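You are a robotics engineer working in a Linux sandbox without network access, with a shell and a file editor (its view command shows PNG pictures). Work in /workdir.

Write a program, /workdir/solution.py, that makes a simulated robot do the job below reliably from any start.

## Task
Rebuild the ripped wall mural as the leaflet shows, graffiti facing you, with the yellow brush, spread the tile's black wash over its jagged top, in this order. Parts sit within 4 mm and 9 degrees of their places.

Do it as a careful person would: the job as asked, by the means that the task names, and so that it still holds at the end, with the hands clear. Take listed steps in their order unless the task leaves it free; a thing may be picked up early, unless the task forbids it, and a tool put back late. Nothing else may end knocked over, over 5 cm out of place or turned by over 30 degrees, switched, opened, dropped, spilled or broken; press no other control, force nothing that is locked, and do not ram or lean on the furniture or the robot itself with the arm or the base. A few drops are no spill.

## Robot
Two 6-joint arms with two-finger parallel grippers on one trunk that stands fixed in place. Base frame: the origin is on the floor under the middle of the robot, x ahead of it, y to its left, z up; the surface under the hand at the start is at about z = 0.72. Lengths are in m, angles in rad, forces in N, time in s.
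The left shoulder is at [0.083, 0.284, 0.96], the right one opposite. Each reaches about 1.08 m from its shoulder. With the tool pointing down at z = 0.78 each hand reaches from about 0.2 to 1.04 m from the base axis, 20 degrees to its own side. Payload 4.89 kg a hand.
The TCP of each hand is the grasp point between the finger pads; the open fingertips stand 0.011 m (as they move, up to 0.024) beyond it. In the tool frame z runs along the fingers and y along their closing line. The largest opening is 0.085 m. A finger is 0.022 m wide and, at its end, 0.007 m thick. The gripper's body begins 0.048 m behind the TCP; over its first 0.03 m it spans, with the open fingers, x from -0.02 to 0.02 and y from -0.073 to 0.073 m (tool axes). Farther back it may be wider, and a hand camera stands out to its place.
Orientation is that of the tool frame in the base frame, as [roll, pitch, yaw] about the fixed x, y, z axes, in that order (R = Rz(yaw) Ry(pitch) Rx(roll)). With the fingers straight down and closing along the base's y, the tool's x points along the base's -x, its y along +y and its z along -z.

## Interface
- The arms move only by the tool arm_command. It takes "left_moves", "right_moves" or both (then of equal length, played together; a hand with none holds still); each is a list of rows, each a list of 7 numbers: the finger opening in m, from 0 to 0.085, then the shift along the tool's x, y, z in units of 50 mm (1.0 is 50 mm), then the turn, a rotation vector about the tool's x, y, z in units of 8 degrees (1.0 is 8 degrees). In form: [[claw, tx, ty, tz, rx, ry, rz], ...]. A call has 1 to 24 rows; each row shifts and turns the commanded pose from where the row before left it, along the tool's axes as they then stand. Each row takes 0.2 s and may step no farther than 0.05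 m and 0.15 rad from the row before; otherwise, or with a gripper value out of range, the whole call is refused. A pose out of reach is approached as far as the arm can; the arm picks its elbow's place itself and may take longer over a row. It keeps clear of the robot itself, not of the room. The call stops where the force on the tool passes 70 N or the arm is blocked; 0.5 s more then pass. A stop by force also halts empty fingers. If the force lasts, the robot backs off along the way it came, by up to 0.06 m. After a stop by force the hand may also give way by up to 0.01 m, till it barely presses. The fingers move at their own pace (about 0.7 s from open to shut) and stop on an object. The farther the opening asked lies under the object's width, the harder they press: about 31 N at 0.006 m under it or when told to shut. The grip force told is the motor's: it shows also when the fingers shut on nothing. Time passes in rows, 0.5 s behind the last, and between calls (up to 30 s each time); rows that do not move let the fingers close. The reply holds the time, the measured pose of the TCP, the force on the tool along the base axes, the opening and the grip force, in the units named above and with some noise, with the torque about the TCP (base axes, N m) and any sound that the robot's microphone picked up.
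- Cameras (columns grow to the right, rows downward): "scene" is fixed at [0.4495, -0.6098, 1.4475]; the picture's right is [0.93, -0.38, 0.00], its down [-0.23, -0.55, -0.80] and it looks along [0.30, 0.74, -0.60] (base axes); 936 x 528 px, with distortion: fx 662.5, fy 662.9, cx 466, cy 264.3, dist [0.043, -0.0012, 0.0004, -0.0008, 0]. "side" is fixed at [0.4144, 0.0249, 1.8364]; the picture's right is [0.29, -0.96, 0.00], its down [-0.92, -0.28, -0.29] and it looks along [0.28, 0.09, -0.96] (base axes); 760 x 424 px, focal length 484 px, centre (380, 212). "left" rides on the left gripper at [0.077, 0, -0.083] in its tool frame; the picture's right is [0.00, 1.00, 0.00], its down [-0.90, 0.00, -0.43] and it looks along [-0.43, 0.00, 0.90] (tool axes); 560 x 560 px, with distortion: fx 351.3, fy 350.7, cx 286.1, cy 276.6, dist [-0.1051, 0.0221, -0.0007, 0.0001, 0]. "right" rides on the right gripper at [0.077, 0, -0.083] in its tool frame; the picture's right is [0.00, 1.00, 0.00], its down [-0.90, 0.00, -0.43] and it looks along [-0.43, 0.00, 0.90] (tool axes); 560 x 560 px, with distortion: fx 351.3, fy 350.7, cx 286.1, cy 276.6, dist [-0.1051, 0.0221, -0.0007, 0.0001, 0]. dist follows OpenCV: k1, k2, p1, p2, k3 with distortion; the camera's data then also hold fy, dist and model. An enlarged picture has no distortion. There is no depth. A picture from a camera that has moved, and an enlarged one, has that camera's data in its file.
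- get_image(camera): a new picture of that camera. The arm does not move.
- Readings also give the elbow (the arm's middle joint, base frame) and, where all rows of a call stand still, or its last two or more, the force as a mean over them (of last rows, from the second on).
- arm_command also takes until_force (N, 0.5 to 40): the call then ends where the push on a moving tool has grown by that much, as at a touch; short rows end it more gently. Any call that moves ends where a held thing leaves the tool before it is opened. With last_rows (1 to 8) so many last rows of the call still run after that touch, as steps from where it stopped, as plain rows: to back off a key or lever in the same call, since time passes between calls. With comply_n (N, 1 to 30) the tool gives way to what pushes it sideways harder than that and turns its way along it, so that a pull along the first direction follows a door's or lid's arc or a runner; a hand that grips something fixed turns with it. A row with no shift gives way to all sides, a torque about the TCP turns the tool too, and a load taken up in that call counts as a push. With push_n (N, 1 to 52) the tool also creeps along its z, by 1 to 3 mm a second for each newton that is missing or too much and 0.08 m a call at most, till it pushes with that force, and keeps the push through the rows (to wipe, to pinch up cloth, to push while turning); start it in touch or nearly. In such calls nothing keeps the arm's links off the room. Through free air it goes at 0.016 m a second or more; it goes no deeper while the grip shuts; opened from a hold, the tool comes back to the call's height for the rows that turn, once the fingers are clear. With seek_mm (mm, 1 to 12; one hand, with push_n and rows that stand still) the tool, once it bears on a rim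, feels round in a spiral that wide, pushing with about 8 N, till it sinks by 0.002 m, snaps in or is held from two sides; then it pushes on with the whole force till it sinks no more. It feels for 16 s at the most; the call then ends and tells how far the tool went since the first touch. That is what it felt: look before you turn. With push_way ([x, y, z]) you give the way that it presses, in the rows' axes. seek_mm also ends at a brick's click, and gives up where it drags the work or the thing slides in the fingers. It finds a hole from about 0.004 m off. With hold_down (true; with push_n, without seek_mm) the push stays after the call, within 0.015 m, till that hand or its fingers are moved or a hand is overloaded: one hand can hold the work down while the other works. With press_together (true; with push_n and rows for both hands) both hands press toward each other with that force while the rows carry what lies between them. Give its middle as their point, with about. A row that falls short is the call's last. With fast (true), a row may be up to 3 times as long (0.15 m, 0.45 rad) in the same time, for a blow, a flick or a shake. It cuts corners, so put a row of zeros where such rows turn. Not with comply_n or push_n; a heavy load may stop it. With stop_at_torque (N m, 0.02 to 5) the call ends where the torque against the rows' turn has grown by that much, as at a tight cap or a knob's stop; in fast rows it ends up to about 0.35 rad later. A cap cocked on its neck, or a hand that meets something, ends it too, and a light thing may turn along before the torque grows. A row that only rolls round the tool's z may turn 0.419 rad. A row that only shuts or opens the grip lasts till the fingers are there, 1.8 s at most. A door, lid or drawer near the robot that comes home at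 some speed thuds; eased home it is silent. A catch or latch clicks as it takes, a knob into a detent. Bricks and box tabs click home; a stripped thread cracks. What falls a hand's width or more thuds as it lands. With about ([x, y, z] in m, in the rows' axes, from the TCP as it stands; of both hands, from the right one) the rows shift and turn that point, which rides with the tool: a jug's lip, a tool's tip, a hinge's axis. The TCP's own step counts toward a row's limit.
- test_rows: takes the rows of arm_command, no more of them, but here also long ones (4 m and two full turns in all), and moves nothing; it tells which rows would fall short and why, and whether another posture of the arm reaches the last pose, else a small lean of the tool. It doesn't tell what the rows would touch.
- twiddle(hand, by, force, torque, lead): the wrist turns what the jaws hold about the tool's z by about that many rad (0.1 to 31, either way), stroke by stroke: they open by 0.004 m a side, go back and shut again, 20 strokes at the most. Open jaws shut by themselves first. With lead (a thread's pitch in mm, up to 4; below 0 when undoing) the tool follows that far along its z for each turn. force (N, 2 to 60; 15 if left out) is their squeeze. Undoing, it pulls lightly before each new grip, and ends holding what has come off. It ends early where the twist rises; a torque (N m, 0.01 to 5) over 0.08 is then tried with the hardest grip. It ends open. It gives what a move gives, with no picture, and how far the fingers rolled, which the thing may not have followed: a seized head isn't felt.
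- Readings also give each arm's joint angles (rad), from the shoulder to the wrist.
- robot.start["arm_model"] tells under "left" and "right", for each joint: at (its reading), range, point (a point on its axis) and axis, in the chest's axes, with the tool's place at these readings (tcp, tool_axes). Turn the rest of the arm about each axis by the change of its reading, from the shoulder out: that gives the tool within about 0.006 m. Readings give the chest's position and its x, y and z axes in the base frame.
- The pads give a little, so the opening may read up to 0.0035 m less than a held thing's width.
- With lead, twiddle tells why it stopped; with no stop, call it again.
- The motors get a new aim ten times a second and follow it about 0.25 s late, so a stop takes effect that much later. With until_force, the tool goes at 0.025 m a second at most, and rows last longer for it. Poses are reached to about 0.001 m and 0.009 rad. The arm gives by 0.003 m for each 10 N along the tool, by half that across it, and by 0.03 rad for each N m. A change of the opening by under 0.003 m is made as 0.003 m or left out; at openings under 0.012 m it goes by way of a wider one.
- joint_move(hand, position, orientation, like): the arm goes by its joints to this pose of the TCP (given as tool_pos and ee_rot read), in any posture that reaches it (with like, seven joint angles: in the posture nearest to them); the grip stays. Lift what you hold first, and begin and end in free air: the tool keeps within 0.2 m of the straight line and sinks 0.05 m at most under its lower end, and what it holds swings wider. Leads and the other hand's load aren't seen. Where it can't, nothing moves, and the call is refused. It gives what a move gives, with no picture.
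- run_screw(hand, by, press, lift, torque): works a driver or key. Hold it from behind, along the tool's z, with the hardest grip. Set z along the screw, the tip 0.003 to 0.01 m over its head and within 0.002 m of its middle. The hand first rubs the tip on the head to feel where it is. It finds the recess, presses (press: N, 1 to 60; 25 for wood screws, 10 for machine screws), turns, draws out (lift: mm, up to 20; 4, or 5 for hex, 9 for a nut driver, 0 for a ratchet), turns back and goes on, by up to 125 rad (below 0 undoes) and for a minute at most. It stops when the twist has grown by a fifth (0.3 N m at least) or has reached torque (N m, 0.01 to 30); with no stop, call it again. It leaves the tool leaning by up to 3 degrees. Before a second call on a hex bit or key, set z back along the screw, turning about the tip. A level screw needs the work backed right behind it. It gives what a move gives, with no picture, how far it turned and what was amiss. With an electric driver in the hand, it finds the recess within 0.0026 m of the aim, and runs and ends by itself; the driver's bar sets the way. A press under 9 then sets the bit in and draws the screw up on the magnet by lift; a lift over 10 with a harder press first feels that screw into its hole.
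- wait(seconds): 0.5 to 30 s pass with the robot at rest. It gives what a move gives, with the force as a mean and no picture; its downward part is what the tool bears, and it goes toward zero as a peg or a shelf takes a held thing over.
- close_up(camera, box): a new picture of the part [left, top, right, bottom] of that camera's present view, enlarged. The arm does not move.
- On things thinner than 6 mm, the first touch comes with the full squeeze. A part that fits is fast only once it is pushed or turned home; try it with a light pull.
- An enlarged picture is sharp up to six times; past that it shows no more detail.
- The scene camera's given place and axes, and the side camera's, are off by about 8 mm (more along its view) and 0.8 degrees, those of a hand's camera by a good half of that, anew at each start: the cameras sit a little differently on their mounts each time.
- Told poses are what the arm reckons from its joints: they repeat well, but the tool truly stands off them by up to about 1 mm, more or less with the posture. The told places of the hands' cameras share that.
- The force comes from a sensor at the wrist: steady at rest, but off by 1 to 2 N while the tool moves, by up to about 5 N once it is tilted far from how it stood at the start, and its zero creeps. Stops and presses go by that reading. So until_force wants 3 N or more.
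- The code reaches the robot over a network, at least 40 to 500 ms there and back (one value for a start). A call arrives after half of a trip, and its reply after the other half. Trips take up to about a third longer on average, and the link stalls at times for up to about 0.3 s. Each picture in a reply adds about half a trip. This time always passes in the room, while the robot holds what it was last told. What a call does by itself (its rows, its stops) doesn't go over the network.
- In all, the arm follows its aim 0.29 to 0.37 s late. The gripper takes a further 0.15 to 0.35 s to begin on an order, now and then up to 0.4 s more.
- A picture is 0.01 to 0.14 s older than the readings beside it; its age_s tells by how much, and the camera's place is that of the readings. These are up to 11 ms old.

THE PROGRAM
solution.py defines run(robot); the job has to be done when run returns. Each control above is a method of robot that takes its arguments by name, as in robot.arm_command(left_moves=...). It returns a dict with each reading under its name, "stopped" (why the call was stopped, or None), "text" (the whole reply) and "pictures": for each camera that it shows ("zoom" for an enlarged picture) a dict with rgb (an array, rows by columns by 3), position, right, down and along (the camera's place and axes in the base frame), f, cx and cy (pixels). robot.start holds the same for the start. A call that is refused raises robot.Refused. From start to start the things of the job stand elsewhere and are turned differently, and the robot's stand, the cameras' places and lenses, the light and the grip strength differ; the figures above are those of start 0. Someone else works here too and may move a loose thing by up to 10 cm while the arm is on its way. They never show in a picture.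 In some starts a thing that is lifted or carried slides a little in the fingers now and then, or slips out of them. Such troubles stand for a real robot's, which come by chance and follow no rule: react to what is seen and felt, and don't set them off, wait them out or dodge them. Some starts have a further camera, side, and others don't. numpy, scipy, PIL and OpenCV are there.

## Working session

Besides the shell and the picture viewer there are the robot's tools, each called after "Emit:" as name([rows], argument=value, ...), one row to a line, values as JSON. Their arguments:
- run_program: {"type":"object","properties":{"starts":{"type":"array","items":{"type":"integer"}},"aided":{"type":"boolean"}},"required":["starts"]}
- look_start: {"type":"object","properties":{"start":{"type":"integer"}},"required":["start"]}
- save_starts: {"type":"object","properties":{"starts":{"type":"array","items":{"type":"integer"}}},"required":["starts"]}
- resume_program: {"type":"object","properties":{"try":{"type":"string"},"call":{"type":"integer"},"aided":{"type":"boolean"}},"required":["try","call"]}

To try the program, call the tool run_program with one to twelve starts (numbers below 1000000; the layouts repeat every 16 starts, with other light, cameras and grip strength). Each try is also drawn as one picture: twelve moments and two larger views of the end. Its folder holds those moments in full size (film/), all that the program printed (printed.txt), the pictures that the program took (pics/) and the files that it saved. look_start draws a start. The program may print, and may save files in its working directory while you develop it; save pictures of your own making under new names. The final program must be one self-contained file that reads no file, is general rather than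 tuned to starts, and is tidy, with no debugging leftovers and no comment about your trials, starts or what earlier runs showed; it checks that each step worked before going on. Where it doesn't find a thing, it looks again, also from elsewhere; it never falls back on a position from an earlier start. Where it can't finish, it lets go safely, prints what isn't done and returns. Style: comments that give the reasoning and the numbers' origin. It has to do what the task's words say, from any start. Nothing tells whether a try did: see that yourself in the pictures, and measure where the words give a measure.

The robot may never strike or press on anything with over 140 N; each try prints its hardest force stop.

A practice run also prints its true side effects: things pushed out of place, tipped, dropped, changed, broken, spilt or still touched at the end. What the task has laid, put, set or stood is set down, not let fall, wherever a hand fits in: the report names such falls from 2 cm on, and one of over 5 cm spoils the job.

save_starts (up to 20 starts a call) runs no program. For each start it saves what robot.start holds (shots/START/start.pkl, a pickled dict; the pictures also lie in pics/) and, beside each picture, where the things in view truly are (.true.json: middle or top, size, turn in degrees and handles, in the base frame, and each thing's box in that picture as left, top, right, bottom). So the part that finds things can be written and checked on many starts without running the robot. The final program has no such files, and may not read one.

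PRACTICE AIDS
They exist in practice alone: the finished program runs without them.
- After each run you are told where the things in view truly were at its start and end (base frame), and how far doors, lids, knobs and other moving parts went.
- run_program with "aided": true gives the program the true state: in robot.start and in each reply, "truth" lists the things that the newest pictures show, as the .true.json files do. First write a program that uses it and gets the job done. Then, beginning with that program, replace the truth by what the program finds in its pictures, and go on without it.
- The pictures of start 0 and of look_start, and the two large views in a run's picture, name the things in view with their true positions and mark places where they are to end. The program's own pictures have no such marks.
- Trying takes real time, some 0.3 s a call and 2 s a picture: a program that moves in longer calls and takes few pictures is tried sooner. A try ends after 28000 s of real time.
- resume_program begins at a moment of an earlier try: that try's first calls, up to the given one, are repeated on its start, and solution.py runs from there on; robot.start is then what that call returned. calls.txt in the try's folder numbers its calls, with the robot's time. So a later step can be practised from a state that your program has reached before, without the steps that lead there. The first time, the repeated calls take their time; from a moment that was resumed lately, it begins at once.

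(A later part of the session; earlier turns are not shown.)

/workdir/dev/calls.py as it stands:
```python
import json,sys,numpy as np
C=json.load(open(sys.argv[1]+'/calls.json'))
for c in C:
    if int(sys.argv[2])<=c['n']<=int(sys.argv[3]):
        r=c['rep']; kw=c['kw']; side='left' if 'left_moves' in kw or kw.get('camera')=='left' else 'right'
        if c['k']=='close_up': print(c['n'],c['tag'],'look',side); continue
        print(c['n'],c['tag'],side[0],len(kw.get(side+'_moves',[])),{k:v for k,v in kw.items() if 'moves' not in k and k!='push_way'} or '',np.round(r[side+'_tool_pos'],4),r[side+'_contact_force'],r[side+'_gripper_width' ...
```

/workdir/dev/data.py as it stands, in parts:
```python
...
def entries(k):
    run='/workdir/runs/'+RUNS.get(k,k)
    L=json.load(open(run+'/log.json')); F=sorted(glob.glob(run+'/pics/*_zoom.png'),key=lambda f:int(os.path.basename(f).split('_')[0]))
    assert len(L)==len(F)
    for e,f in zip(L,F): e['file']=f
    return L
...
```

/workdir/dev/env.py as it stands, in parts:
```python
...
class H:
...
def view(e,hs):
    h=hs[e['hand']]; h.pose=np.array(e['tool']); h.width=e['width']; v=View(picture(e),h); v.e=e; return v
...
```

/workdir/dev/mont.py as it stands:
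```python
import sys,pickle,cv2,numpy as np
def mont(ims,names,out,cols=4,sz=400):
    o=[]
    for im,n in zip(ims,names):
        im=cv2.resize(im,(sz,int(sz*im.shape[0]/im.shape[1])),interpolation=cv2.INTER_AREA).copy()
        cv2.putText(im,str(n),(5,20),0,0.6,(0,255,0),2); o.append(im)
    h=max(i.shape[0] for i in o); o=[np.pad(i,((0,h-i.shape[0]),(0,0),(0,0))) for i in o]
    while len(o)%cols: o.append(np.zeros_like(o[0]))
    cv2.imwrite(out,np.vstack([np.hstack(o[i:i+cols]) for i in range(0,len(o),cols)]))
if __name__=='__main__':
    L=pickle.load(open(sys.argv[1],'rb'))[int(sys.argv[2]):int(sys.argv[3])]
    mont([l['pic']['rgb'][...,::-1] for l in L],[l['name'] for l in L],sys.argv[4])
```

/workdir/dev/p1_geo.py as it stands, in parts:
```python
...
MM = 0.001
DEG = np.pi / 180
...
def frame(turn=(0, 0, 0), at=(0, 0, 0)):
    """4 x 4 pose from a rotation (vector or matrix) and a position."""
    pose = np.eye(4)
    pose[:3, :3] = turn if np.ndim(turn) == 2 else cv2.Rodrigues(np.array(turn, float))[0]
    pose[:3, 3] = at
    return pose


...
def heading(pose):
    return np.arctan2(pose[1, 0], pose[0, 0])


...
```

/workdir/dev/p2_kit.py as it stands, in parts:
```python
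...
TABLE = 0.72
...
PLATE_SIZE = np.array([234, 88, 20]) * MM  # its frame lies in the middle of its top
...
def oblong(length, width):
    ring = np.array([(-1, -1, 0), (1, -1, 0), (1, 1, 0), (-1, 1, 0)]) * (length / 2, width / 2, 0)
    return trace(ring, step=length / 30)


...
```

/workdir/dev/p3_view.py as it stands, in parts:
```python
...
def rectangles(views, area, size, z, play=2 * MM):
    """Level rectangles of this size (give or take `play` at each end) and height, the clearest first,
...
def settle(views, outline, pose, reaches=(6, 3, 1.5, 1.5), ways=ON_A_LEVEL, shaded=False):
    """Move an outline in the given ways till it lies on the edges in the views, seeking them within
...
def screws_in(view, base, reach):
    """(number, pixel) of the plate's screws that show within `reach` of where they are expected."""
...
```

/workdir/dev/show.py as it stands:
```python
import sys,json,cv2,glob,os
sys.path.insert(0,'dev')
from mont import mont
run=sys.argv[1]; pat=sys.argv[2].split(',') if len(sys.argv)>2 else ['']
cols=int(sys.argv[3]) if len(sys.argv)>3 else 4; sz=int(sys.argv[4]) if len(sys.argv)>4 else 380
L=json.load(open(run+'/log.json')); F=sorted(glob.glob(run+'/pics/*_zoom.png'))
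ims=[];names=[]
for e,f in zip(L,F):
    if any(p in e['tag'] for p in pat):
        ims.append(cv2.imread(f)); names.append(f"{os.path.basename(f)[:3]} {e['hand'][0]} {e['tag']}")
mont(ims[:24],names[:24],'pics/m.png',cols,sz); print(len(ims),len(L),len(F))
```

Emit:
run_program(starts=[4,5,8,11], aided=true)

```text
start 4: the program ran to its end; ended at 808 s after 314 calls; force stops 0; side effects: none; picture: runs/020_start4/film.png
truly, at the start (base frame, m): blue wall piece middle [0.914, -0.064, 0.743], turned 96.0 degrees; green wall piece middle [0.777, 0.207, 0.744], turned -76.0 degrees; red wall piece middle [0.817, -0.175, 0.741], turned 60.0 degrees; purple wall piece middle [0.863, 0.202, 0.741], turned -110.0 degrees; yellow wall piece middle [0.613, 0.165, 0.741], turned -66.0 degrees; small wall piece middle [0.919, -0.201, 0.736], turned 180.0 degrees; jagged wall top middle [0.735, 0.376, 0.748], turned 48.0 degrees; yellow brush middle [0.66, -0.079, 0.744], turned -120.0 degrees; brush rest middle [0.664, -0.071, 0.732], turned -120.0 degrees; wash tile middle [0.65, -0.25, 0.724], turned -87.0 degrees; mould plate middle [0.71, -0.392, 0.75], turned -90.0 degrees; mould plate middle [0.71, -0.436, 0.75], turned -90.0 degrees
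truly, at the end (base frame, m): blue wall piece middle [0.82, 0.061, 0.763], turned -90.0 degrees; green wall piece middle [0.82, -0.02, 0.764], turned -90.0 degrees; red wall piece middle [0.82, 0.084, 0.799], turned -90.0 degrees; purple wall piece middle [0.82, -0.042, 0.799], turned -90.0 degrees; yellow wall piece middle [0.82, 0.021, 0.799], turned -90.0 degrees; small wall piece middle [0.819, -0.041, 0.836], turned -90.0 degrees; jagged wall top middle [0.82, 0.041, 0.848], turned 91.0 degrees; yellow brush middle [0.663, -0.075, 0.744], turned -120.0 degrees; mould plate middle [0.71, -0.48, 0.75], turned -90.0 degrees; mould plate middle [0.71, -0.524, 0.75], turned -90.0 degrees; mould plate middle [0.71, -0.436, 0.75], turned -90.0 degrees; mould plate middle [0.71, -0.568, 0.75], turned -90.0 degrees; mould plate middle [0.71, -0.392, 0.75], turned -90.0 degrees
38|106s cal True [0.8196 0.0201] -90.07 [[-1.2, -1.8, 0.1], [0.6, 2.4, 1.1]] 26 cpu 1
74|195s survey 36 cpu 12 193 blue[-0.1 0.2 0.0|-0.9] green[0.1 -0.2 0.0|-0.3] red[0.6 0.5 0.0|-0.0] purple[0.6 -0.7 0.0|-0.4] yellow[-0.5 1.2 0.0|-0.2] small[0.9 -0.2 0.0|-0.4] jagged[0.2 -0.0 0.0|0.5] tile[-0.5 0.2 4.0|90.3] brush[1.1 -0.3 0.0|-0.5]
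74|195s blue piece right c0.3 lean10 FERRY [ 0.74 -0.18] cpu1
110|287s blue piece left c1.6 lean40 cpu0 hover [0.6 1.2 0.0|-0.2] n6 mount n7 | h 1 [-0.7 -0.3 0.0|-0.1]
130|339s green piece right c1.8 lean20 cpu1 hover [0.1 -0.1 0.0|0.1] n6 mount n8 | h 0 [0.9 -0.4 0.0|-0.1]
149|385s red piece right c0.3 lean10 cpu0 hover [0.4 -0.4 0.0|0.1] n5 mount n8 | h 0 [0.5 -0.3 0.0|-0.1]
168|432s purple piece left c0.0 lean-0 cpu0 hover [-1.0 -0.7 0.0|-0.1] n6 mount n7 | h 1 [0.9 -0.4 0.0|-0.1]
186|473s yellow piece left c0.0 lean-0 cpu1 hover [-1.4 0.7 0.0|-0.3] n5 mount n7 | h 1 [0.4 -0.4 0.0|-0.1]
205|519s small piece right c0.6 lean-0 cpu0 hover [0.7 0.1 0.0|-0.6] n6 mount n7 | h -1 [0.9 0.6 0.0|-0.1]
224|565s jagged top left c0.0 lean-0 cpu0 hover [-0.7 -1.0 0.0|0.4] n6 mount n7 | h 1 [-0.7 -0.4 0.0|-0.1]
234|589s cover None
240|602s dip tip [61.7  0.  64.7]
269|685s cover 0.946
275|699s dip tip [61.8  0.  63.5]
304|780s cover 0.98
313|803s brush [1.7 0.0 0.0|-0.2]
The mural is rebuilt and its top is washed.
314|808s end

start 5: the program ran to its end; ended at 1143 s after 477 calls; force stops 0; side effects: none; picture: runs/020_start5/film.png
truly, at the start (base frame, m): blue wall piece middle [0.743, -0.182, 0.743], turned 80.0 degrees; green wall piece middle [0.669, 0.186, 0.744], turned -88.0 degrees; red wall piece middle [0.837, -0.183, 0.741], turned -97.0 degrees; purple wall piece middle [0.734, 0.054, 0.741], turned -162.0 degrees; yellow wall piece middle [0.86, 0.406, 0.741], turned 139.0 degrees; small wall piece middle [0.896, -0.179, 0.736], turned -13.0 degrees; jagged wall top middle [0.897, 0.178, 0.748], turned -83.0 degrees; yellow brush middle [0.624, 0.01, 0.744], turned -115.0 degrees; mould plate middle [0.71, -0.392, 0.75], turned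 -90.0 degrees; wash tile middle [0.65, -0.25, 0.724], turned -87.0 degrees; mould plate middle [0.71, -0.436, 0.75], turned -90.0 degrees; mould plate middle [0.71, -0.48, 0.75], turned -90.0 degrees; brush rest middle [0.628, 0.019, 0.732], turned -115.0 degrees; plate holder middle [0.71, -0.48, 0.727], turned -90.0 degrees; mould plate middle [0.71, -0.524, 0.75], turned -90.0 degrees
truly, at the end (base frame, m): blue wall piece middle [0.82, 0.061, 0.763], turned -90.0 degrees; green wall piece middle [0.82, -0.019, 0.764], turned -90.0 degrees; red wall piece middle [0.82, 0.084, 0.799], turned -90.0 degrees; purple wall piece middle [0.819, -0.042, 0.799], turned -90.0 degrees; yellow wall piece middle [0.819, 0.021, 0.799], turned -90.0 degrees; small wall piece middle [0.819, -0.041, 0.836], turned -90.0 degrees; jagged wall top middle [0.819, 0.039, 0.848], turned 90.0 degrees; yellow brush middle [0.624, 0.018, 0.744], turned -115.0 degrees; mould plate middle [0.71, -0.524, 0.75], turned -90.0 degrees; mould plate middle [0.71, -0.48, 0.75], turned -90.0 degrees; mould plate middle [0.71, -0.568, 0.75], turned -90.0 degrees; mould plate middle [0.71, -0.436, 0.75], turned -90.0 degrees
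38|102s cal True [0.8185 0.0203] -90.05 [[-2.2, 0.5, 4.8], [2.2, 4.6, -5.8]] 26 cpu 1
73|185s survey 35 cpu 12 187 blue[0.3 2.5 0.0|0.2] green[-0.6 -1.5 0.0|-0.2] red[-0.4 -2.6 0.0|-0.6] purple[1.2 -0.4 0.0|0.0] yellow[0.2 1.4 0.0|0.1] small[-1.3 0.5 0.0|-0.1] jagged[-0.3 0.9 0.0|0.2] tile[-1.5 -1.2 4.0|-179.8] brush[2.2 -1.2 0.0|-0.0]
98|242s blue piece left c2.1 lean-0 cpu0 hover [-0.6 1.7 0.0|-0.0] n5 mount n14 | h 2 [0.1 -1.5 0.0|-0.1]
118|293s green piece right c1.6 lean40 cpu1 hover [-0.0 -0.8 0.0|-0.1] n6 mount n8 | h 0 [0.7 -1.6 0.0|-0.1]
136|330s red piece right c2.2 lean10 cpu0 hover [-0.1 -1.2 0.0|-0.3] n5 mount n7 | h -1 [0.3 -1.5 0.0|-0.1]
the purple piece is not where it was seen; looking again
169|396s survey 24 cpu 2 186 purple[1.6 -0.1 0.0|-0.0] yellow[-0.3 1.4 0.0|0.1] small[-1.4 0.4 0.0|-0.8] jagged[-0.3 0.6 0.0|0.2] tile[-1.1 -0.9 4.0|-179.8] brush[1.1 -1.1 0.0|-0.2]
187|437s purple piece left c0.0 lean-0 cpu0 hover [1.0 -0.3 0.0|0.2] n5 mount n7 | h 0 [0.7 -0.6 0.0|-0.1]
207|487s yellow piece left c0.0 lean-0 cpu0 hover [-0.3 -0.0 0.0|0.1] n6 mount n8 | h 0 [0.2 -0.5 0.0|-0.1]
226|530s small piece right c0.6 lean-0 cpu0 hover [-0.9 0.8 0.0|-0.5] n6 mount n7 | h -1 [-0.3 -0.6 0.0|-0.1]
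246|577s jagged top left c0.0 lean-0 cpu0 hover [0.2 -0.0 0.0|-0.0] n6 mount n8 | h 0 [0.1 -0.5 0.0|-0.1]
256|599s cover None
262|612s dip tip [59.6 -0.  62.8]
291|692s cover 0.948
297|705s dip tip [58.3  0.  63.2]
326|781s cover 0.969
332|794s dip tip [58.  -0.  61.6]
336|807s STROKE FAILED 0.0
342|820s dip tip [58.  -0.  61.1]
346|832s STROKE FAILED 0.0
352|846s dip tip [57.7  0.  61.6]
356|858s STROKE FAILED 0.0
362|871s dip tip [58.  -0.  61.2]
366|883s STROKE FAILED 0.0
the wash does not cover the top; looking again
the left hand was stopped on its way; looking again
the left hand was stopped on its way; looking again
the left hand was stopped on its way; looking again
the left hand was stopped on its way; looking again
424|1002s survey 26 cpu 3 199 tile[-1.1 -1.1 4.0|-180.0] brush[1.9 -0.7 0.0|0.4]
438|1036s dip tip [62.   0.  63.9]
467|1116s cover 0.989
476|1137s brush [1.6 -1.0 0.0|0.2]
The mural is rebuilt and its top is washed.
477|1142s end

start 8: the program ran to its end; ended at 34 s after 13 calls; force stops 0; side effects: none; picture: runs/020_start8/film.png
truly, at the start (base frame, m): blue wall piece middle [0.896, -0.243, 0.743], turned -122.0 degrees; green wall piece middle [0.777, 0.261, 0.744], turned -81.0 degrees; red wall piece middle [0.795, -0.112, 0.741], turned -135.0 degrees; purple wall piece middle [0.643, 0.238, 0.741], turned -173.0 degrees; yellow wall piece middle [0.851, 0.419, 0.741], turned -48.0 degrees; small wall piece middle [0.745, -0.251, 0.736], turned 126.0 degrees; jagged wall top middle [0.847, 0.251, 0.748], turned -104.0 degrees; yellow brush middle [0.714, 0.094, 0.744], turned -76.0 degrees; wash tile middle [0.65, -0.2, 0.724], turned -87.0 degrees; mould plate middle [0.71, -0.342, 0.75], turned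 -90.0 degrees; mould plate middle [0.71, -0.386, 0.75], turned -90.0 degrees; mould plate middle [0.71, -0.43, 0.75], turned -90.0 degrees; plate holder middle [0.71, -0.43, 0.727], turned -90.0 degrees; mould plate middle [0.71, -0.474, 0.75], turned -90.0 degrees; brush rest middle [0.712, 0.103, 0.732], turned -76.0 degrees; mould side middle [0.826, -0.43, 0.756], turned -90.0 degrees
truly, at the end (base frame, m): blue wall piece middle [0.896, -0.243, 0.743], turned -122.0 degrees; green wall piece middle [0.777, 0.261, 0.744], turned -81.0 degrees; red wall piece middle [0.795, -0.112, 0.741], turned -135.0 degrees; purple wall piece middle [0.643, 0.238, 0.741], turned -173.0 degrees; yellow wall piece middle [0.851, 0.419, 0.741], turned -48.0 degrees; small wall piece middle [0.745, -0.251, 0.736], turned 126.0 degrees; jagged wall top middle [0.847, 0.251, 0.748], turned -104.0 degrees; yellow brush middle [0.714, 0.094, 0.744], turned -76.0 degrees; mould plate middle [0.71, -0.518, 0.75], turned -90.0 degrees; mould plate middle [0.71, -0.474, 0.75], turned -90.0 degrees; mould plate middle [0.71, -0.43, 0.75], turned -90.0 degrees
Gave up: the plate with the rods was not found. Not done: mounting the blue piece, mounting the green piece, mounting the red piece, mounting the purple piece, mounting the yellow piece, mounting the small piece, mounting the jagged top, the wash
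13|34s end

start 11: the program ran to its end; ended at 825 s after 360 calls; force stops 0; side effects: none; picture: runs/020_start11/film.png
truly, at the start (base frame, m): blue wall piece middle [0.839, -0.18, 0.743], turned -156.0 degrees; green wall piece middle [0.668, 0.194, 0.744], turned -113.0 degrees; red wall piece middle [0.657, -0.145, 0.741], turned -112.0 degrees; purple wall piece middle [0.607, -0.011, 0.741], turned 47.0 degrees; yellow wall piece middle [0.807, 0.204, 0.741], turned -24.0 degrees; small wall piece middle [0.816, -0.295, 0.736], turned -73.0 degrees; jagged wall top middle [0.689, 0.371, 0.748], turned -177.0 degrees; yellow brush middle [0.678, 0.009, 0.744], turned -99.0 degrees; brush rest middle [0.68, 0.019, 0.732], turned -99.0 degrees; wash tile middle [0.65, -0.25, 0.724], turned -87.0 degrees
truly, at the end (base frame, m): blue wall piece middle [0.82, 0.06, 0.763], turned -90.0 degrees; green wall piece middle [0.82, -0.02, 0.764], turned -90.0 degrees; red wall piece middle [0.82, 0.084, 0.799], turned -90.0 degrees; purple wall piece middle [0.819, -0.042, 0.799], turned -90.0 degrees; yellow wall piece middle [0.819, 0.02, 0.799], turned -90.0 degrees; small wall piece middle [0.82, -0.042, 0.836], turned -90.0 degrees; jagged wall top middle [0.819, 0.041, 0.848], turned 90.0 degrees; yellow brush middle [0.676, 0.012, 0.744], turned -99.0 degrees; mould plate middle [0.71, -0.48, 0.75], turned -90.0 degrees; mould plate middle [0.71, -0.524, 0.75], turned -90.0 degrees; mould plate middle [0.71, -0.436, 0.75], turned -90.0 degrees; mould plate middle [0.71, -0.568, 0.75], turned -90.0 degrees; mould plate middle [0.71, -0.392, 0.75], turned -90.0 degrees
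38|99s cal True [0.8191 0.0204] -89.9 [[0.8, 1.0, -2.7], [2.4, 1.6, 3.8]] 26 cpu 1
69|161s survey 31 cpu 13 211 blue[0.5 -1.4 0.0|0.4] green[0.1 -1.7 0.0|0.2] red[0.1 -0.8 0.0|0.4] purple[0.3 0.2 0.0|-0.1] yellow[-0.7 -1.1 0.0|-0.5] small[-0.1 -0.1 0.0|-0.4] jagged[-1.5 -0.6 0.0|-0.4] tile[-0.5 -0.4 4.0|-179.7] brush[1.5 -0.4 0.0|-0.0]
   STOP 81 ['build:blue', 'mount'] stopped in row 6 (right hand): the held thing left the tool; the commanded pose is now the measured one
    81 ['build:blue', 'mount'] ['heard: thud']
the blue piece is not in the fingers any more; looking again
104|227s survey 21 cpu 9 179 blue[1.4 -1.8 0.0|0.3] green[0.9 -1.4 0.0|0.1] red[0.1 -1.0 0.0|0.8] purple[0.3 0.4 0.0|-0.0] yellow[-0.6 -1.3 0.0|-0.6] small[-0.9 -0.0 0.0|-0.2] jagged[-1.0 -1.1 0.0|-0.5] tile[-1.6 -0.2 4.0|-179.7] brush[0.5 -0.8 0.0|0.2]
123|281s blue piece right c2.9 lean-10 cpu0 hover [0.2 -1.6 0.0|0.3] n6 mount n7 | h 1 [-1.0 0.0 0.0|0.1]
143|327s green piece right c1.6 lean40 cpu0 hover [-1.1 -0.9 0.0|0.2] n6 mount n8 | h 1 [-0.4 -0.8 0.0|0.1]
162|370s red piece left c0.0 lean-0 cpu0 hover [1.2 -0.8 0.0|0.5] n6 mount n7 | h 0 [0.2 -0.0 0.0|0.1]
181|414s purple piece left c0.5 lean-0 cpu0 hover [0.0 0.4 0.0|0.0] n5 mount n8 | h 0 [0.6 0.2 0.0|0.1]
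199|453s yellow piece left c0.0 lean-0 cpu1 hover [0.1 -1.4 0.0|-0.3] n5 mount n7 | h 0 [1.1 0.1 0.0|0.1]
   STOP 209 ['build:small'] stopped in row 5 (right hand): the held thing left the tool; the commanded pose is now the measured one
the small piece is not in the fingers any more; looking again
232|509s survey 21 cpu 7 232 small[-1.3 -0.2 0.0|-0.2] jagged[-0.1 0.1 0.0|-0.4] tile[-1.7 -0.8 4.0|-179.8] brush[-1.0 -1.1 0.0|0.3]
251|554s small piece right c0.6 lean-0 cpu0 hover [-0.5 0.4 0.0|0.2] n6 mount n7 | h 0 [-0.5 -0.8 0.0|-0.9]
270|596s jagged top left c0.0 lean-0 cpu0 hover [0.2 -1.2 0.0|-0.4] n6 mount n7 | h 1 [-0.0 0.0 0.0|0.1]
280|619s cover None
286|632s dip tip [60.2  0.  61.5]
315|710s cover 0.912
321|723s dip tip [60.3  0.  60.3]
350|799s cover 0.982
359|820s brush [1.8 -0.7 0.0|0.3]
The mural is rebuilt and its top is washed.
360|825s end
```

```bash
cd /workdir && python3 dev/show.py runs/020_start8 "" 2 560; python3 dev/calls.py runs/020_start8 0 20; python3 dev/calls.py runs/020_start5 255 430 | cut -c1-220 | awk 'NR<12 || NR>68'
```

```text
4 4 4
1 find_plate r 11  [ 0.4204 -0.4998  1.0792] [-0.5, 0.1, 0.0] 0.0851 0.1 
2 find_plate l 8  [0.6738 0.0953 1.1166] [0.1, 0.3, -0.3] 0.0851 0.0 
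3 find_plate look left
4 find_plate l 13  [0.4202 0.4199 1.0806] [-0.3, -0.3, -0.2] 0.0851 0.1 
5 find_plate r 14  [ 0.674  -0.0959  1.1166] [-0.6, -0.1, -0.2] 0.0851 0.0 
6 find_plate look right
7 find_plate r 14  [ 0.42   -0.4996  1.0802] [0.3, 0.6, 0.2] 0.0851 0.1 
8 find_plate l 10  [0.6747 0.2958 1.1169] [-0.6, 0.0, -0.6] 0.0851 0.0 
9 find_plate look left
10 find_plate l 10  [0.4193 0.4192 1.0803] [0.2, -0.1, 0.0] 0.0851 0.0 
11 find_plate r 19  [0.6587 0.1163 1.1184] [-0.2, 0.5, 0.0] 0.0851 0.0 
12 find_plate look right
13  r 19  [ 0.4196 -0.4998  1.0789] [-0.1, 0.1, -0.1] 0.0851 0.0 
255 paint brightness l 20  [0.7724 0.0443 1.0348] [-2.5, 1.1, 0.5] 0.0133 23.0 
256 paint brightness look left
257 paint dip l 11  [ 0.6104 -0.2515  0.9189] [-2.3, 1.0, 0.8] 0.0133 21.8 
258 paint dip look left
259 paint dip look left
260 paint dip l 10  [ 0.6385 -0.2494  0.8289] [-2.0, 0.6, 1.0] 0.0133 22.1 
261 paint dip l 24 {'until_force': 3.0} [ 0.6391 -0.2497  0.8143] [-2.1, 1.0, 1.9] 0.0133 22.7 stopped in row 19 (left hand): the force on the tool changed
262 paint dip l 4  [ 0.6393 -0.2493  0.8736] [-2.0, 0.7, 0.7] 0.0133 22.3 
263 paint stroke l 18  [0.8088 0.0982 0.9866] [-2.1, 0.7, 0.8] 0.0133 22.6 
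264 paint stroke l 4 {'until_force': 6} [0.8086 0.0981 0.9684] [-2.4, 0.7, 0.9] 0.0133 22.3 
265 paint stroke l 18 {'until_force': 3.0} [0.8089 0.098  0.959 ] [-2.0, 0.8, 1.5] 0.0133 22.1 stopped in row 14 (left hand): the force on the tool changed
323 paint stroke l 11 {'push_n': 3.4} [0.8204 0.0959 0.9577] [-2.2, 0.6, 1.0] 0.0136 20.9 
324 paint stroke l 2  [0.8204 0.0947 0.9921] [-2.4, 1.0, 0.4] 0.0136 20.7 
325 paint brightness l 5  [0.7759 0.0406 1.0312] [-2.3, 0.8, 0.5] 0.0136 20.9 
326 paint brightness look left
327 paint dip l 11  [ 0.6118 -0.2484  0.9085] [-2.3, 1.2, 0.3] 0.0136 20.7 
328 paint dip look left
329 paint dip look left
330 paint dip l 9  [ 0.6408 -0.2498  0.825 ] [-2.5, 1.1, 0.5] 0.0136 21.1 
331 paint dip l 24 {'until_force': 3.0} [ 0.6413 -0.2499  0.8123] [-2.2, 0.9, 1.7] 0.0136 20.6 stopped in row 17 (left hand): the force on the tool changed
332 paint dip l 4  [ 0.6413 -0.2509  0.872 ] [-2.2, 1.0, 0.2] 0.0136 20.9 
333 paint stroke l 18  [0.8115 0.0932 0.9923] [-2.6, 1.0, 0.8] 0.0136 21.4 
334 paint stroke l 4 {'until_force': 6} [0.8113 0.0932 0.9747] [-2.3, 1.1, 0.5] 0.0136 20.5 
335 paint stroke l 18 {'until_force': 3.0} [0.812  0.094  0.9574] [-1.7, 1.2, 1.9] 0.0136 21.2 
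336 paint stroke l 2  [0.8121 0.0933 0.9915] [-2.2, 1.2, 0.1] 0.0136 21.0 
337 paint dip l 14  [ 0.6136 -0.2497  0.9063] [-2.7, 1.1, 0.8] 0.0136 21.0 
338 paint dip look left
339 paint dip look left
340 paint dip l 9  [ 0.6422 -0.2492  0.8242] [-2.6, 1.2, 0.3] 0.0136 21.5 
341 paint dip l 24 {'until_force': 3.0} [ 0.642  -0.2495  0.812 ] [-2.3, 1.4, 1.8] 0.0136 20.9 stopped in row 16 (left hand): the force on the tool changed
342 paint dip l 4  [ 0.6428 -0.2502  0.8718] [-2.3, 1.1, 0.2] 0.0136 21.3 
343 paint stroke l 18  [0.8121 0.0935 0.9912] [-2.5, 1.2, 0.5] 0.0136 21.7 
344 paint stroke l 4 {'until_force': 6} [0.8121 0.0936 0.9732] [-2.0, 1.3, 0.8] 0.0136 21.5 
345 paint stroke l 18 {'until_force': 3.0} [0.8124 0.0941 0.9573] [-2.2, 1.1, 3.8] 0.0136 21.7 
346 paint stroke l 2  [0.813  0.0934 0.9905] [-2.6, 1.4, 0.4] 0.0136 20.7 
347 paint dip l 17  [ 0.6134 -0.2493  0.9068] [-2.5, 1.2, 0.8] 0.0136 21.4 
348 paint dip look left
349 paint dip look left
350 paint dip l 9  [ 0.6411 -0.2504  0.8234] [-2.5, 1.1, 0.9] 0.0136 22.2 
351 paint dip l 24 {'until_force': 3.0} [ 0.6418 -0.2505  0.8121] [-1.9, 0.9, 1.4] 0.0136 21.2 stopped in row 15 (left hand): the force on the tool changed
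352 paint dip l 4  [ 0.6425 -0.2514  0.8718] [-2.7, 1.2, 0.3] 0.0136 21.7 
353 paint stroke l 18  [0.8106 0.094  0.992 ] [-2.5, 1.0, 0.5] 0.0136 21.7 
354 paint stroke l 4 {'until_force': 6} [0.8107 0.0937 0.974 ] [-2.5, 1.0, 0.6] 0.0136 21.5 
355 paint stroke l 18 {'until_force': 3.0} [0.8116 0.0941 0.9575] [-2.6, 1.3, 2.5] 0.0136 21.2 
356 paint stroke l 2  [0.8118 0.094  0.9909] [-2.6, 1.5, -0.1] 0.0136 20.9 
357 paint dip l 14  [ 0.6134 -0.2491  0.9071] [-2.4, 1.3, 0.6] 0.0136 21.9 
358 paint dip look left
359 paint dip look left
360 paint dip l 9  [ 0.6425 -0.2507  0.8237] [-2.6, 1.3, 0.7] 0.0136 21.2 
361 paint dip l 24 {'until_force': 3.0} [ 0.6424 -0.2498  0.8121] [-2.3, 0.8, 1.5] 0.0136 21.8 stopped in row 15 (left hand): the force on the tool changed
362 paint dip l 4  [ 0.6427 -0.2508  0.8717] [-2.5, 1.0, 0.6] 0.0136 21.4 
363 paint stroke l 18  [0.8115 0.0927 0.992 ] [-2.5, 1.0, 0.7] 0.0136 21.2 
364 paint stroke l 4 {'until_force': 6} [0.8114 0.093  0.9742] [-2.4, 1.3, 0.8] 0.0136 21.5 
365 paint stroke l 18 {'until_force': 3.0} [0.8121 0.0931 0.9573] [-2.5, 1.5, 2.8] 0.0136 21.5 
366 paint stroke l 2  [0.813  0.0932 0.9909] [-2.4, 1.2, -0.1] 0.0136 21.5 
367 paint l 1  [0.8127 0.093  0.9909] [-2.6, 0.9, 0.1] 0.0136 21.7 
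368 paint l 1  [0.8127 0.0931 1.0004] [-2.1, 1.4, 0.4] 0.0136 21.6 
369 paint set_down l 24  [0.6192 0.0053 0.8252] [-2.2, 1.6, -1.1] 0.0136 21.3 
370 paint set_down l 12 {'until_force': 6} [0.6184 0.0068 0.7698] [-2.3, 1.8, -0.9] 0.0136 21.2 
371 paint set_down l 16 {'until_force': 4} [0.6184 0.0068 0.7539] [-2.4, 1.7, 0.8] 0.0136 21.7 stopped in row 14 (left hand): the force on the tool changed
372 paint set_down l 1  [0.6184 0.0068 0.7538] [-2.3, 1.8, -0.5] 0.0316 0.2 
373 paint set_down l 5  [0.6205 0.0017 0.8252] [-2.4, 2.3, -0.9] 0.0316 0.1 
374 retreat l 9  [ 0.6214 -0.0026  0.9997] [-2.5, 1.7, -0.9] 0.0316 0.0 
375 survey l 14  [0.419  0.4179 1.0905] [-0.7, 1.0, -0.3] 0.0316 0.0 
376 survey l 3  [0.4201 0.42   1.0796] [-0.8, 1.0, -0.3] 0.0316 0.0 
377 survey r 10  [ 0.6812 -0.3175  1.0684] [-0.1, -0.4, -0.2] 0.0527 0.1 
378 survey look right
379 survey r 7  [ 0.861 -0.32   1.068] [0.0, 0.0, 0.0] 0.0527 0.0 
380 survey look right
381 survey r 7  [ 0.848  -0.1244  1.0673] [0.3, -0.6, -0.3] 0.0527 0.0 
382 survey look right
383 survey r 7  [ 0.6696 -0.126   1.0668] [0.3, -0.6, -0.1] 0.0527 0.1 
384 survey look right
385 survey r 14  [ 0.4213 -0.5009  1.077 ] [0.2, -0.3, -0.1] 0.0527 0.0 
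386 survey l 16  [ 0.6712 -0.0544  1.0554] [-0.8, 1.1, -0.1] 0.0316 0.1 
387 survey l 16  [0.4177 0.419  1.0915] [-0.7, 0.9, -0.2] 0.0316 0.1 
388 survey l 3  [0.4201 0.4197 1.0804] [-0.8, 1.2, 0.3] 0.0316 0.2 
389 survey r 11  [ 0.6706 -0.2604  1.0685] [-0.5, -0.9, -0.4] 0.0527 0.1 
390 survey look right
391 survey r 7  [ 0.8506 -0.2617  1.0676] [0.0, -0.8, -0.2] 0.0527 0.0 
392 survey look right
393 survey r 7  [ 0.8476 -0.0772  1.0687] [-0.1, -0.4, 0.2] 0.0527 0.0 
394 survey look right
395 survey r 7  [ 0.6592 -0.0681  1.0667] [0.1, -0.6, 0.0] 0.0527 0.1 
396 survey look right
397 survey r 15  [ 0.4213 -0.501   1.0784] [0.2, -0.3, 0.1] 0.0527 0.0 
398 survey l 15  [0.6604 0.0039 1.0563] [-0.3, 1.2, -0.3] 0.0316 0.0 
399 survey l 15  [0.422  0.4209 1.0779] [-0.6, 1.0, 0.0] 0.0316 0.0 
400 survey r 10  [ 0.671  -0.3332  1.0687] [-0.2, -0.5, -0.3] 0.0527 0.0 
401 survey look right
402 survey r 7  [ 0.8512 -0.3334  1.0677] [-0.2, -0.8, -0.3] 0.0527 0.1 
403 survey look right
404 survey r 7  [ 0.838  -0.14    1.0676] [0.3, -0.4, -0.6] 0.0527 0.1 
405 survey look right
406 survey r 7  [ 0.6589 -0.1404  1.0665] [0.5, -0.8, -0.2] 0.0527 0.0 
407 survey look right
408 survey r 13  [ 0.4222 -0.5014  1.0778] [0.3, -0.2, -0.3] 0.0527 0.1 
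409 survey l 16  [ 0.6568 -0.0711  1.0691] [-0.9, 1.0, -0.3] 0.0316 0.1 
410 survey look left
411 survey l 15  [0.8494 0.0283 1.0678] [-0.9, 1.2, -0.1] 0.0316 0.0 
412 survey look left
413 survey l 8  [0.8243 0.229  1.0665] [-0.6, 1.0, -0.2] 0.0316 0.1 
414 survey look left
415 survey l 7  [0.6429 0.2296 1.0668] [-0.3, 1.1, -0.4] 0.0316 0.1 
416 survey look left
417 survey l 6  [0.6434 0.3513 1.0668] [-0.6, 1.1, -0.3] 0.0316 0.1 
418 survey look left
419 survey l 6  [0.7848 0.3603 1.0664] [-0.7, 1.1, -0.1] 0.0316 0.0 
420 survey look left
421 survey measure_brush l 11  [0.6025 0.1042 0.9622] [-0.6, 1.1, 0.1] 0.0316 0.0 
422 survey measure_brush look left
423 survey measure_brush l 7  [0.7481 0.0216 0.9532] [-1.3, 1.2, -0.3] 0.0316 0.0 
424 survey measure_brush look left
425 paint close_in:brush l 16  [0.4205 0.4214 1.0782] [-1.0, 0.9, -0.1] 0.0316 0.1 
426 paint close_in:brush r 18  [0.6174 0.012  0.8278] [-0.4, 0.2, -0.5] 0.0316 0.0 
427 paint close_in:brush look right
428 paint close_in:brush r 1  [0.6176 0.0133 0.8097] [-0.3, 0.8, -0.4] 0.0316 0.0 
429 paint close_in:brush r 11 {'until_force': 6} [0.6197 0.0122 0.7558] [-0.2, 1.0, 0.1] 0.0316 0.1 
430 paint close_in:brush look right
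```

View /workdir/pics/m.png

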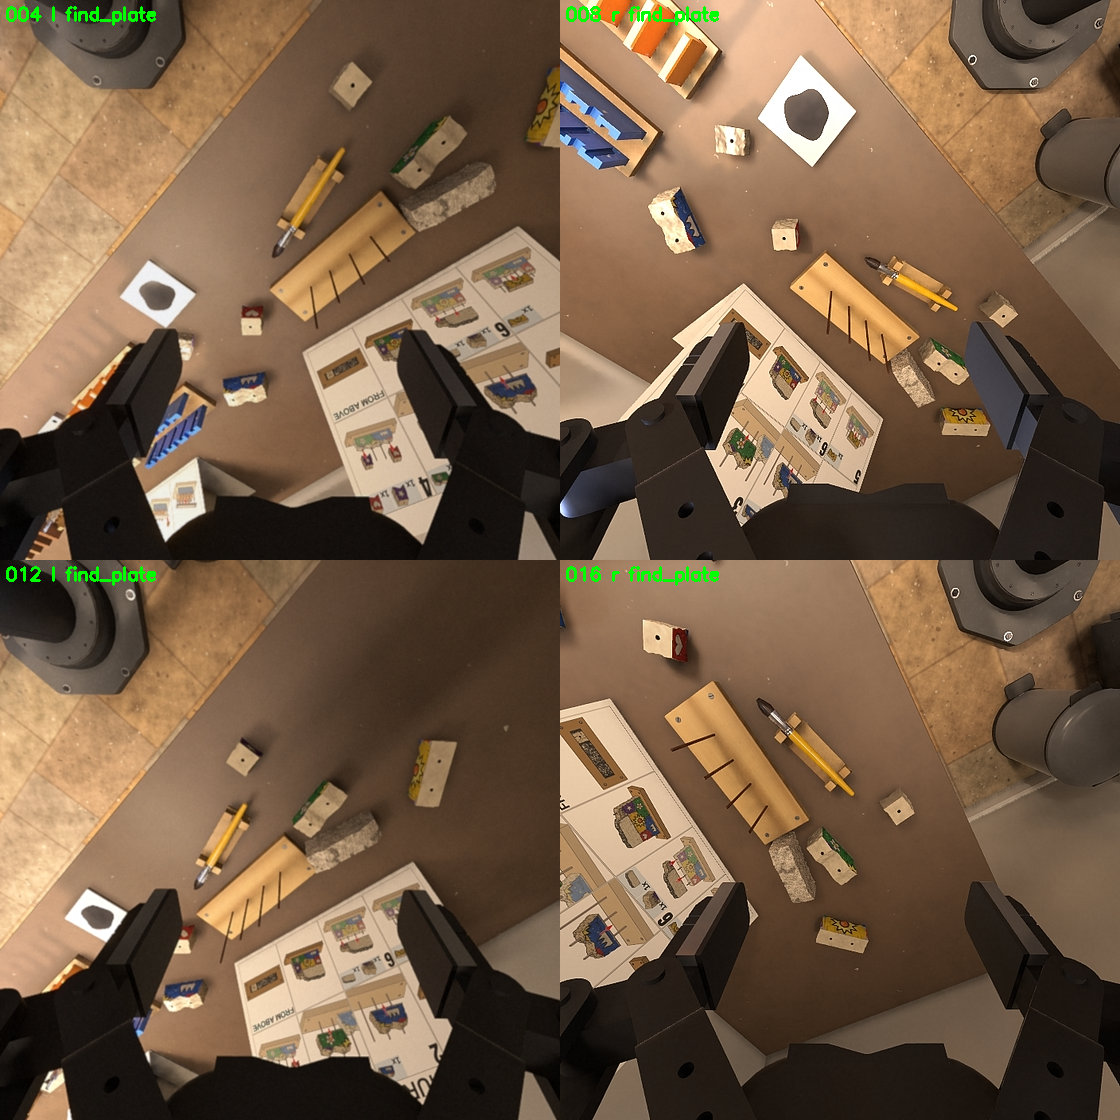

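```bash
cd /workdir && cat dev/env.py dev/data.py; ls dev; ls runs/020_start8/pics
```

```text
import sys,time,pickle,warnings; sys.path.insert(0,'/workdir/dev')
from data import *
for _f in sorted(glob.glob('/workdir/dev/p[0-9]_*.py')): exec(compile(open(_f).read(),_f,'exec'))
class H:
    def __init__(s,side): s.side=side; s.mount_error=np.eye(4)
def hands_of(k):
    hs={s:H(s) for s in ('left','right')}
    if os.path.exists(f'/workdir/dev/cal/{k}.pkl'):
        c=pickle.load(open(f'/workdir/dev/cal/{k}.pkl','rb'))
        for s in hs: hs[s].mount_error=c[s]
        return hs,c['base']
    return hs,None
def view(e,hs):
    h=hs[e['hand']]; h.pose=np.array(e['tool']); h.width=e['width']; v=View(picture(e),h); v.e=e; return v
def true_base(E):
    t=[t for e in E for t in e['truth'] or [] if t['name']=='wash tile'][0]['centre']
    return flat(round((t[0]+.17)/.01)*.01,round((t[1]+.27)/.01)*.01,0.74,-np.pi/2)
KEY={p:p.name.split()[0] if p.name!='jagged top' else 'top' for p in PIECES}; BY={v:k for k,v in KEY.items()}
def tpose(e,name,z=None):
    t=[t for t in e['truth'] or [] if t['name']==TN[name]]
    if not t: return None
    t=t[0]
    return flat(*t['centre'][:2],0.72 if z is None else t['centre'][2]-t['size'][2]/2,t['yaw']*DEG+(np.pi if name=='top' else 0))@frame(at=(-TOFF[name]*MM,0,0))
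def diff(a,b):
    d=inv(b)@a; return np.r_[d[:3,3]*1000,rotvec(d[:3,:3])/DEG].round(1)
import json,glob,os,sys,cv2,numpy as np
sys.path.insert(0,'/workdir/dev')
from mont import mont
RUNS={0:'012_start0',1:'012_start1',**{k:f'013_start{k}' for k in (2,3,4,5,7,8)},**{k:f'015_start{k}' for k in (6,9,10,11,12,13,14,15)}}
TN={'blue':'blue wall piece','green':'green wall piece','red':'red wall piece','purple':'purple wall piece','yellow':'yellow wall piece','small':'small wall piece','top':'jagged wall top'}
TOFF={'blue':1.4,'green':-2,'red':-.4,'purple':0,'yellow':-.5,'small':-1,'top':1.4}
def entries(k):
    run='/workdir/runs/'+RUNS.get(k,k)
    L=json.load(open(run+'/log.json')); F=sorted(glob.glob(run+'/pics/*_zoom.png'),key=lambda f:int(os.path.basename(f).split('_')[0]))
    assert len(L)==len(F)
    for e,f in zip(L,F): e['file']=f
    return L
def picture(e):
    p=json.load(open(e['file'][:-3]+'json')); p=dict(p.get('camera_data',p)); p['rgb']=cv2.imread(e['file'])[...,::-1]; return p
ba1.py
ba2.py
build.py
cal
calls.py
chk.py
data.py
env.py
ex1.py
ex2.py
ex3.py
ex4.py
ex5.py
ex_grip.py
ex_paint.py
faces.pkl
grips.py
lib0.py
m1.py
mont.py
old
p1_geo.py
p2_kit.py
p3_view.py
p4_hand.py
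p5_find.py
p6_grasp.py
p7_bench.py
p8_paint.py
p9_job.py
paintmap.py
seg1.py
show.py
spy.py
start0lit.py
sub.py
t_bare.py
t_brush.py
t_brush0.py
t_brush2.py
t_cal.py
t_clutter.py
t_find.py
t_hover.py
t_inhand.py
t_like.py
t_mural.py
t_plan.py
t_plan2.py
t_rect.py
t_rect2.py
t_rect3.py
t_wall.py
truthjob.py
wallacc.pkl
000_left.json
000_left.png
000_right.json
000_right.png
000_scene.json
000_scene.png
000_side.json
000_side.png
004_zoom.json
004_zoom.png
008_zoom.json
008_zoom.png
012_zoom.json
012_zoom.png
016_zoom.json
016_zoom.png
```

```bash
cd /workdir && cat > dev/t_plate.py <<'E'
exec(open('/workdir/dev/env.py').read())
for run in sys.argv[1:]:
    hs={s:H(s) for s in ('left','right')}
    for e,y in zip([e for e in entries(run) if e['tag']=='find_plate'],(0.15,-0.15,0.35,0.05)):
        v=view(e,hs)
        area = (0.55, 1.05), (y - 0.32, y + 0.32)
        for sc, spot in rectangles([v], area, PLATE_SIZE[:2], TABLE + PLATE_SIZE[2], 4 * MM)[:3]:
            pose, fit = settle([v], oblong(*PLATE_SIZE[:2]), spot)
            pose = pose if pose[0, 1] > 0 else pose @ frame((0, 0, np.pi))
            print(run,y,'%.2f'%sc,spot[:2,3].round(3),round(heading(spot)/DEG),'fit %.2f'%fit,pose[:2,3].round(3),round(heading(pose)/DEG,1),len(screws_in(v,pose,6*MM)))
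E
python3 dev/t_plate.py 020_start8 020_start4 020_start5 020_start11 019_start1 019_start2 018_start0
```

```text
020_start8 0.15 0.79 [0.818 0.07 ] 90 fit 0.60 [0.817 0.073] -90.4 0
020_start8 0.15 0.40 [0.818 0.018] 90 fit 0.39 [0.817 0.015] -90.2 0
020_start8 0.15 0.37 [0.818 0.206] 90 fit 0.29 [0.816 0.202] -88.8 0
020_start8 -0.15 0.46 [0.964 0.   ] 82 fit 0.44 [0.962 0.004] -97.6 0
020_start8 -0.15 0.41 [ 0.79  -0.362] 0 fit 0.37 [ 0.785 -0.364] -1.6 0
020_start8 -0.15 0.39 [ 0.654 -0.262] 98 fit 0.26 [ 0.652 -0.266] -85.2 0
020_start8 0.35 0.33 [0.988 0.198] 82 fit 0.41 [0.988 0.193] -98.0 0
020_start8 0.35 0.29 [0.87  0.244] 165 fit 0.10 [0.869 0.245] -12.6 0
020_start8 0.35 0.29 [0.864 0.228] 158 fit 0.11 [0.866 0.227] -21.2 0
020_start8 0.05 0.84 [0.814 0.074] 90 fit 0.73 [0.813 0.072] -89.8 1
020_start8 0.05 0.43 [0.814 0.026] 90 fit 0.49 [0.814 0.026] -89.8 0
020_start8 0.05 0.42 [0.814 0.124] 90 fit 0.46 [0.813 0.124] -89.7 0
020_start4 0.15 0.84 [0.816 0.024] 90 fit 0.67 [0.816 0.02 ] -90.2 1
020_start4 0.15 0.39 [0.818 0.068] 90 fit 0.47 [0.816 0.071] -90.0 0
020_start4 0.15 0.33 [0.816 0.104] 90 fit 0.39 [0.816 0.106] -89.9 0
020_start4 -0.15 0.82 [0.818 0.018] 90 fit 0.60 [0.819 0.015] -89.6 0
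020_start4 -0.15 0.31 [ 1.004 -0.008] 98 fit 0.44 [ 1.008 -0.012] -84.4 0
020_start4 -0.15 0.31 [ 0.65  -0.184] 90 fit 0.21 [ 0.649 -0.181] -87.7 0
020_start4 0.35 0.33 [0.872 0.228] 15 fit 0.22 [0.876 0.228] -165.6 0
020_start4 0.35 0.33 [0.986 0.176] 98 fit 0.41 [0.989 0.179] -84.9 0
020_start4 0.35 0.30 [0.736 0.19 ] 15 fit 0.13 [0.739 0.191] -163.4 0
020_start4 0.05 0.86 [0.82  0.012] 90 fit 0.67 [0.82  0.016] -89.8 2
020_start4 0.05 0.41 [ 0.822 -0.032] 90 fit 0.42 [ 0.821 -0.035] -89.7 0
020_start4 0.05 0.39 [0.894 0.038] 0 fit 0.21 [0.893 0.039] -178.5 0
020_start5 0.15 0.86 [0.816 0.03 ] 90 fit 0.71 [0.816 0.027] -90.0 1
020_start5 0.15 0.36 [ 0.816 -0.028] 90 fit 0.41 [ 0.816 -0.031] -90.0 0
020_start5 0.15 0.35 [0.748 0.034] 0 fit 0.21 [0.744 0.033] -0.3 0
020_start5 -0.15 0.85 [0.816 0.018] 90 fit 0.66 [0.816 0.015] -90.1 0
020_start5 -0.15 0.36 [ 0.816 -0.05 ] 90 fit 0.41 [ 0.815 -0.049] -90.3 0
020_start5 -0.15 0.35 [ 0.71  -0.266] 82 fit 0.18 [ 0.71  -0.263] -95.9 0
020_start5 0.35 0.35 [0.748 0.102] 0 fit 0.25 [0.744 0.102] -0.4 0
020_start5 0.35 0.34 [0.88  0.096] 0 fit 0.17 [0.881 0.1  ] -0.7 0
020_start5 0.35 0.33 [0.808 0.196] 0 fit 0.16 [0.807 0.196] -179.4 0
020_start5 0.05 0.85 [0.816 0.018] 90 fit 0.65 [0.815 0.019] -90.1 2
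020_start5 0.05 0.44 [ 0.816 -0.086] 90 fit 0.42 [ 0.815 -0.081] -89.8 0
020_start5 0.05 0.44 [ 0.814 -0.032] 90 fit 0.48 [ 0.815 -0.034] -90.1 0
020_start11 0.15 0.79 [0.818 0.026] 90 fit 0.56 [0.817 0.023] -90.2 0
020_start11 0.15 0.40 [ 0.818 -0.038] 90 fit 0.33 [ 0.817 -0.04 ] -90.3 0
020_start11 0.15 0.38 [0.996 0.11 ] 98 fit 0.47 [0.998 0.106] -81.8 0
020_start11 -0.15 0.80 [0.822 0.022] 90 fit 0.48 [0.821 0.019] -89.9 0
020_start11 -0.15 0.32 [ 0.82  -0.048] 90 fit 0.29 [ 0.821 -0.05 ] -90.0 0
020_start11 -0.15 0.30 [ 0.822 -0.092] 90 fit 0.24 [ 0.821 -0.093] -89.6 0
020_start11 0.35 0.30 [0.76  0.154] 158 fit 0.21 [0.761 0.154] -23.5 0
020_start11 0.35 0.29 [0.75  0.194] 0 fit 0.15 [0.752 0.193] -0.2 0
020_start11 0.35 0.26 [0.742 0.116] 165 fit 0.10 [0.746 0.114] -13.7 0
020_start11 0.05 0.83 [0.822 0.018] 90 fit 0.59 [0.821 0.02 ] -90.1 2
020_start11 0.05 0.48 [ 0.822 -0.036] 90 fit 0.37 [ 0.821 -0.034] -90.1 0
020_start11 0.05 0.43 [0.822 0.066] 90 fit 0.36 [0.821 0.068] -90.2 0
019_start1 0.15 0.78 [0.816 0.018] 90 fit 0.55 [0.816 0.016] -89.8 0
019_start1 0.15 0.34 [0.748 0.022] 0 fit 0.14 [0.744 0.02 ] -179.5 0
019_start1 0.15 0.33 [ 0.816 -0.04 ] 90 fit 0.33 [ 0.816 -0.043] -89.8 0
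019_start1 -0.15 0.82 [0.822 0.016] 90 fit 0.59 [0.822 0.015] -90.3 0
019_start1 -0.15 0.39 [ 0.822 -0.05 ] 90 fit 0.40 [ 0.821 -0.051] -90.4 0
019_start1 -0.15 0.35 [ 0.824 -0.094] 90 fit 0.35 [ 0.821 -0.089] -90.7 0
019_start1 0.35 0.33 [0.748 0.092] 0 fit 0.24 [0.745 0.091] -180.0 0
019_start1 0.35 0.30 [0.814 0.186] 38 fit 0.13 [0.813 0.183] -142.1 0
019_start1 0.35 0.26 [0.748 0.164] 172 fit 0.11 [0.749 0.163] -6.8 0
019_start1 0.05 0.83 [0.82  0.018] 90 fit 0.65 [0.821 0.02 ] -90.3 2
019_start1 0.05 0.48 [ 0.822 -0.032] 90 fit 0.44 [ 0.82  -0.034] -90.2 0
019_start1 0.05 0.36 [0.746 0.088] 0 fit 0.23 [0.748 0.091] -0.1 0
019_start2 0.15 0.81 [0.822 0.028] 90 fit 0.58 [0.821 0.025] -90.4 0
019_start2 0.15 0.32 [0.822 0.074] 90 fit 0.36 [0.822 0.075] -90.3 0
019_start2 0.15 0.31 [ 0.898 -0.052] 0 fit 0.16 [ 0.894 -0.05 ] -0.5 0
019_start2 -0.15 0.82 [0.806 0.026] 90 fit 0.67 [0.806 0.023] -89.6 0
019_start2 -0.15 0.35 [ 0.64  -0.176] 90 fit 0.19 [ 0.641 -0.173] -90.5 0
019_start2 -0.15 0.34 [ 1.    -0.064] 90 fit 0.40 [ 1.001 -0.068] -87.3 0
019_start2 0.35 0.35 [0.886 0.214] 165 fit 0.23 [0.89  0.214] -15.8 0
019_start2 0.35 0.31 [0.822 0.166] 90 fit 0.24 [0.821 0.166] -89.8 0
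019_start2 0.35 0.28 [0.86  0.164] 142 fit 0.12 [0.86  0.163] -36.3 0
019_start2 0.05 0.85 [0.808 0.02 ] 90 fit 0.74 [0.807 0.023] -89.6 2
019_start2 0.05 0.43 [ 0.882 -0.05 ] 0 fit 0.26 [ 0.881 -0.05 ] -179.9 1
019_start2 0.05 0.39 [ 0.738 -0.05 ] 0 fit 0.28 [ 0.735 -0.05 ] -179.8 1
018_start0 0.15 0.82 [0.814 0.068] 90 fit 0.62 [0.814 0.068] -89.5 0
018_start0 0.15 0.39 [ 0.948 -0.032] 98 fit 0.30 [ 0.947 -0.029] -84.4 0
018_start0 0.15 0.35 [ 0.886 -0.002] 0 fit 0.22 [ 0.888 -0.002] -179.2 0
018_start0 -0.15 0.40 [ 0.654 -0.268] 98 fit 0.23 [ 0.653 -0.271] -83.9 0
018_start0 -0.15 0.39 [ 0.784 -0.37 ] 0 fit 0.39 [ 0.785 -0.37 ] -1.6 0
018_start0 -0.15 0.37 [ 0.742 -0.008] 0 fit 0.21 [ 0.741 -0.008] -1.5 0
018_start0 0.35 0.32 [0.88  0.272] 150 fit 0.16 [0.882 0.27 ] -31.2 0
018_start0 0.35 0.31 [0.942 0.132] 45 fit 0.14 [0.945 0.131] -132.9 0
018_start0 0.35 0.30 [0.884 0.142] 0 fit 0.23 [0.888 0.144] -0.4 0
018_start0 0.05 0.85 [0.816 0.068] 90 fit 0.70 [0.815 0.066] -89.7 2
018_start0 0.05 0.40 [ 0.816 -0.028] 90 fit 0.37 [ 0.816 -0.027] -89.5 0
018_start0 0.05 0.39 [0.882 0.14 ] 0 fit 0.26 [0.887 0.139] -179.4 0
```

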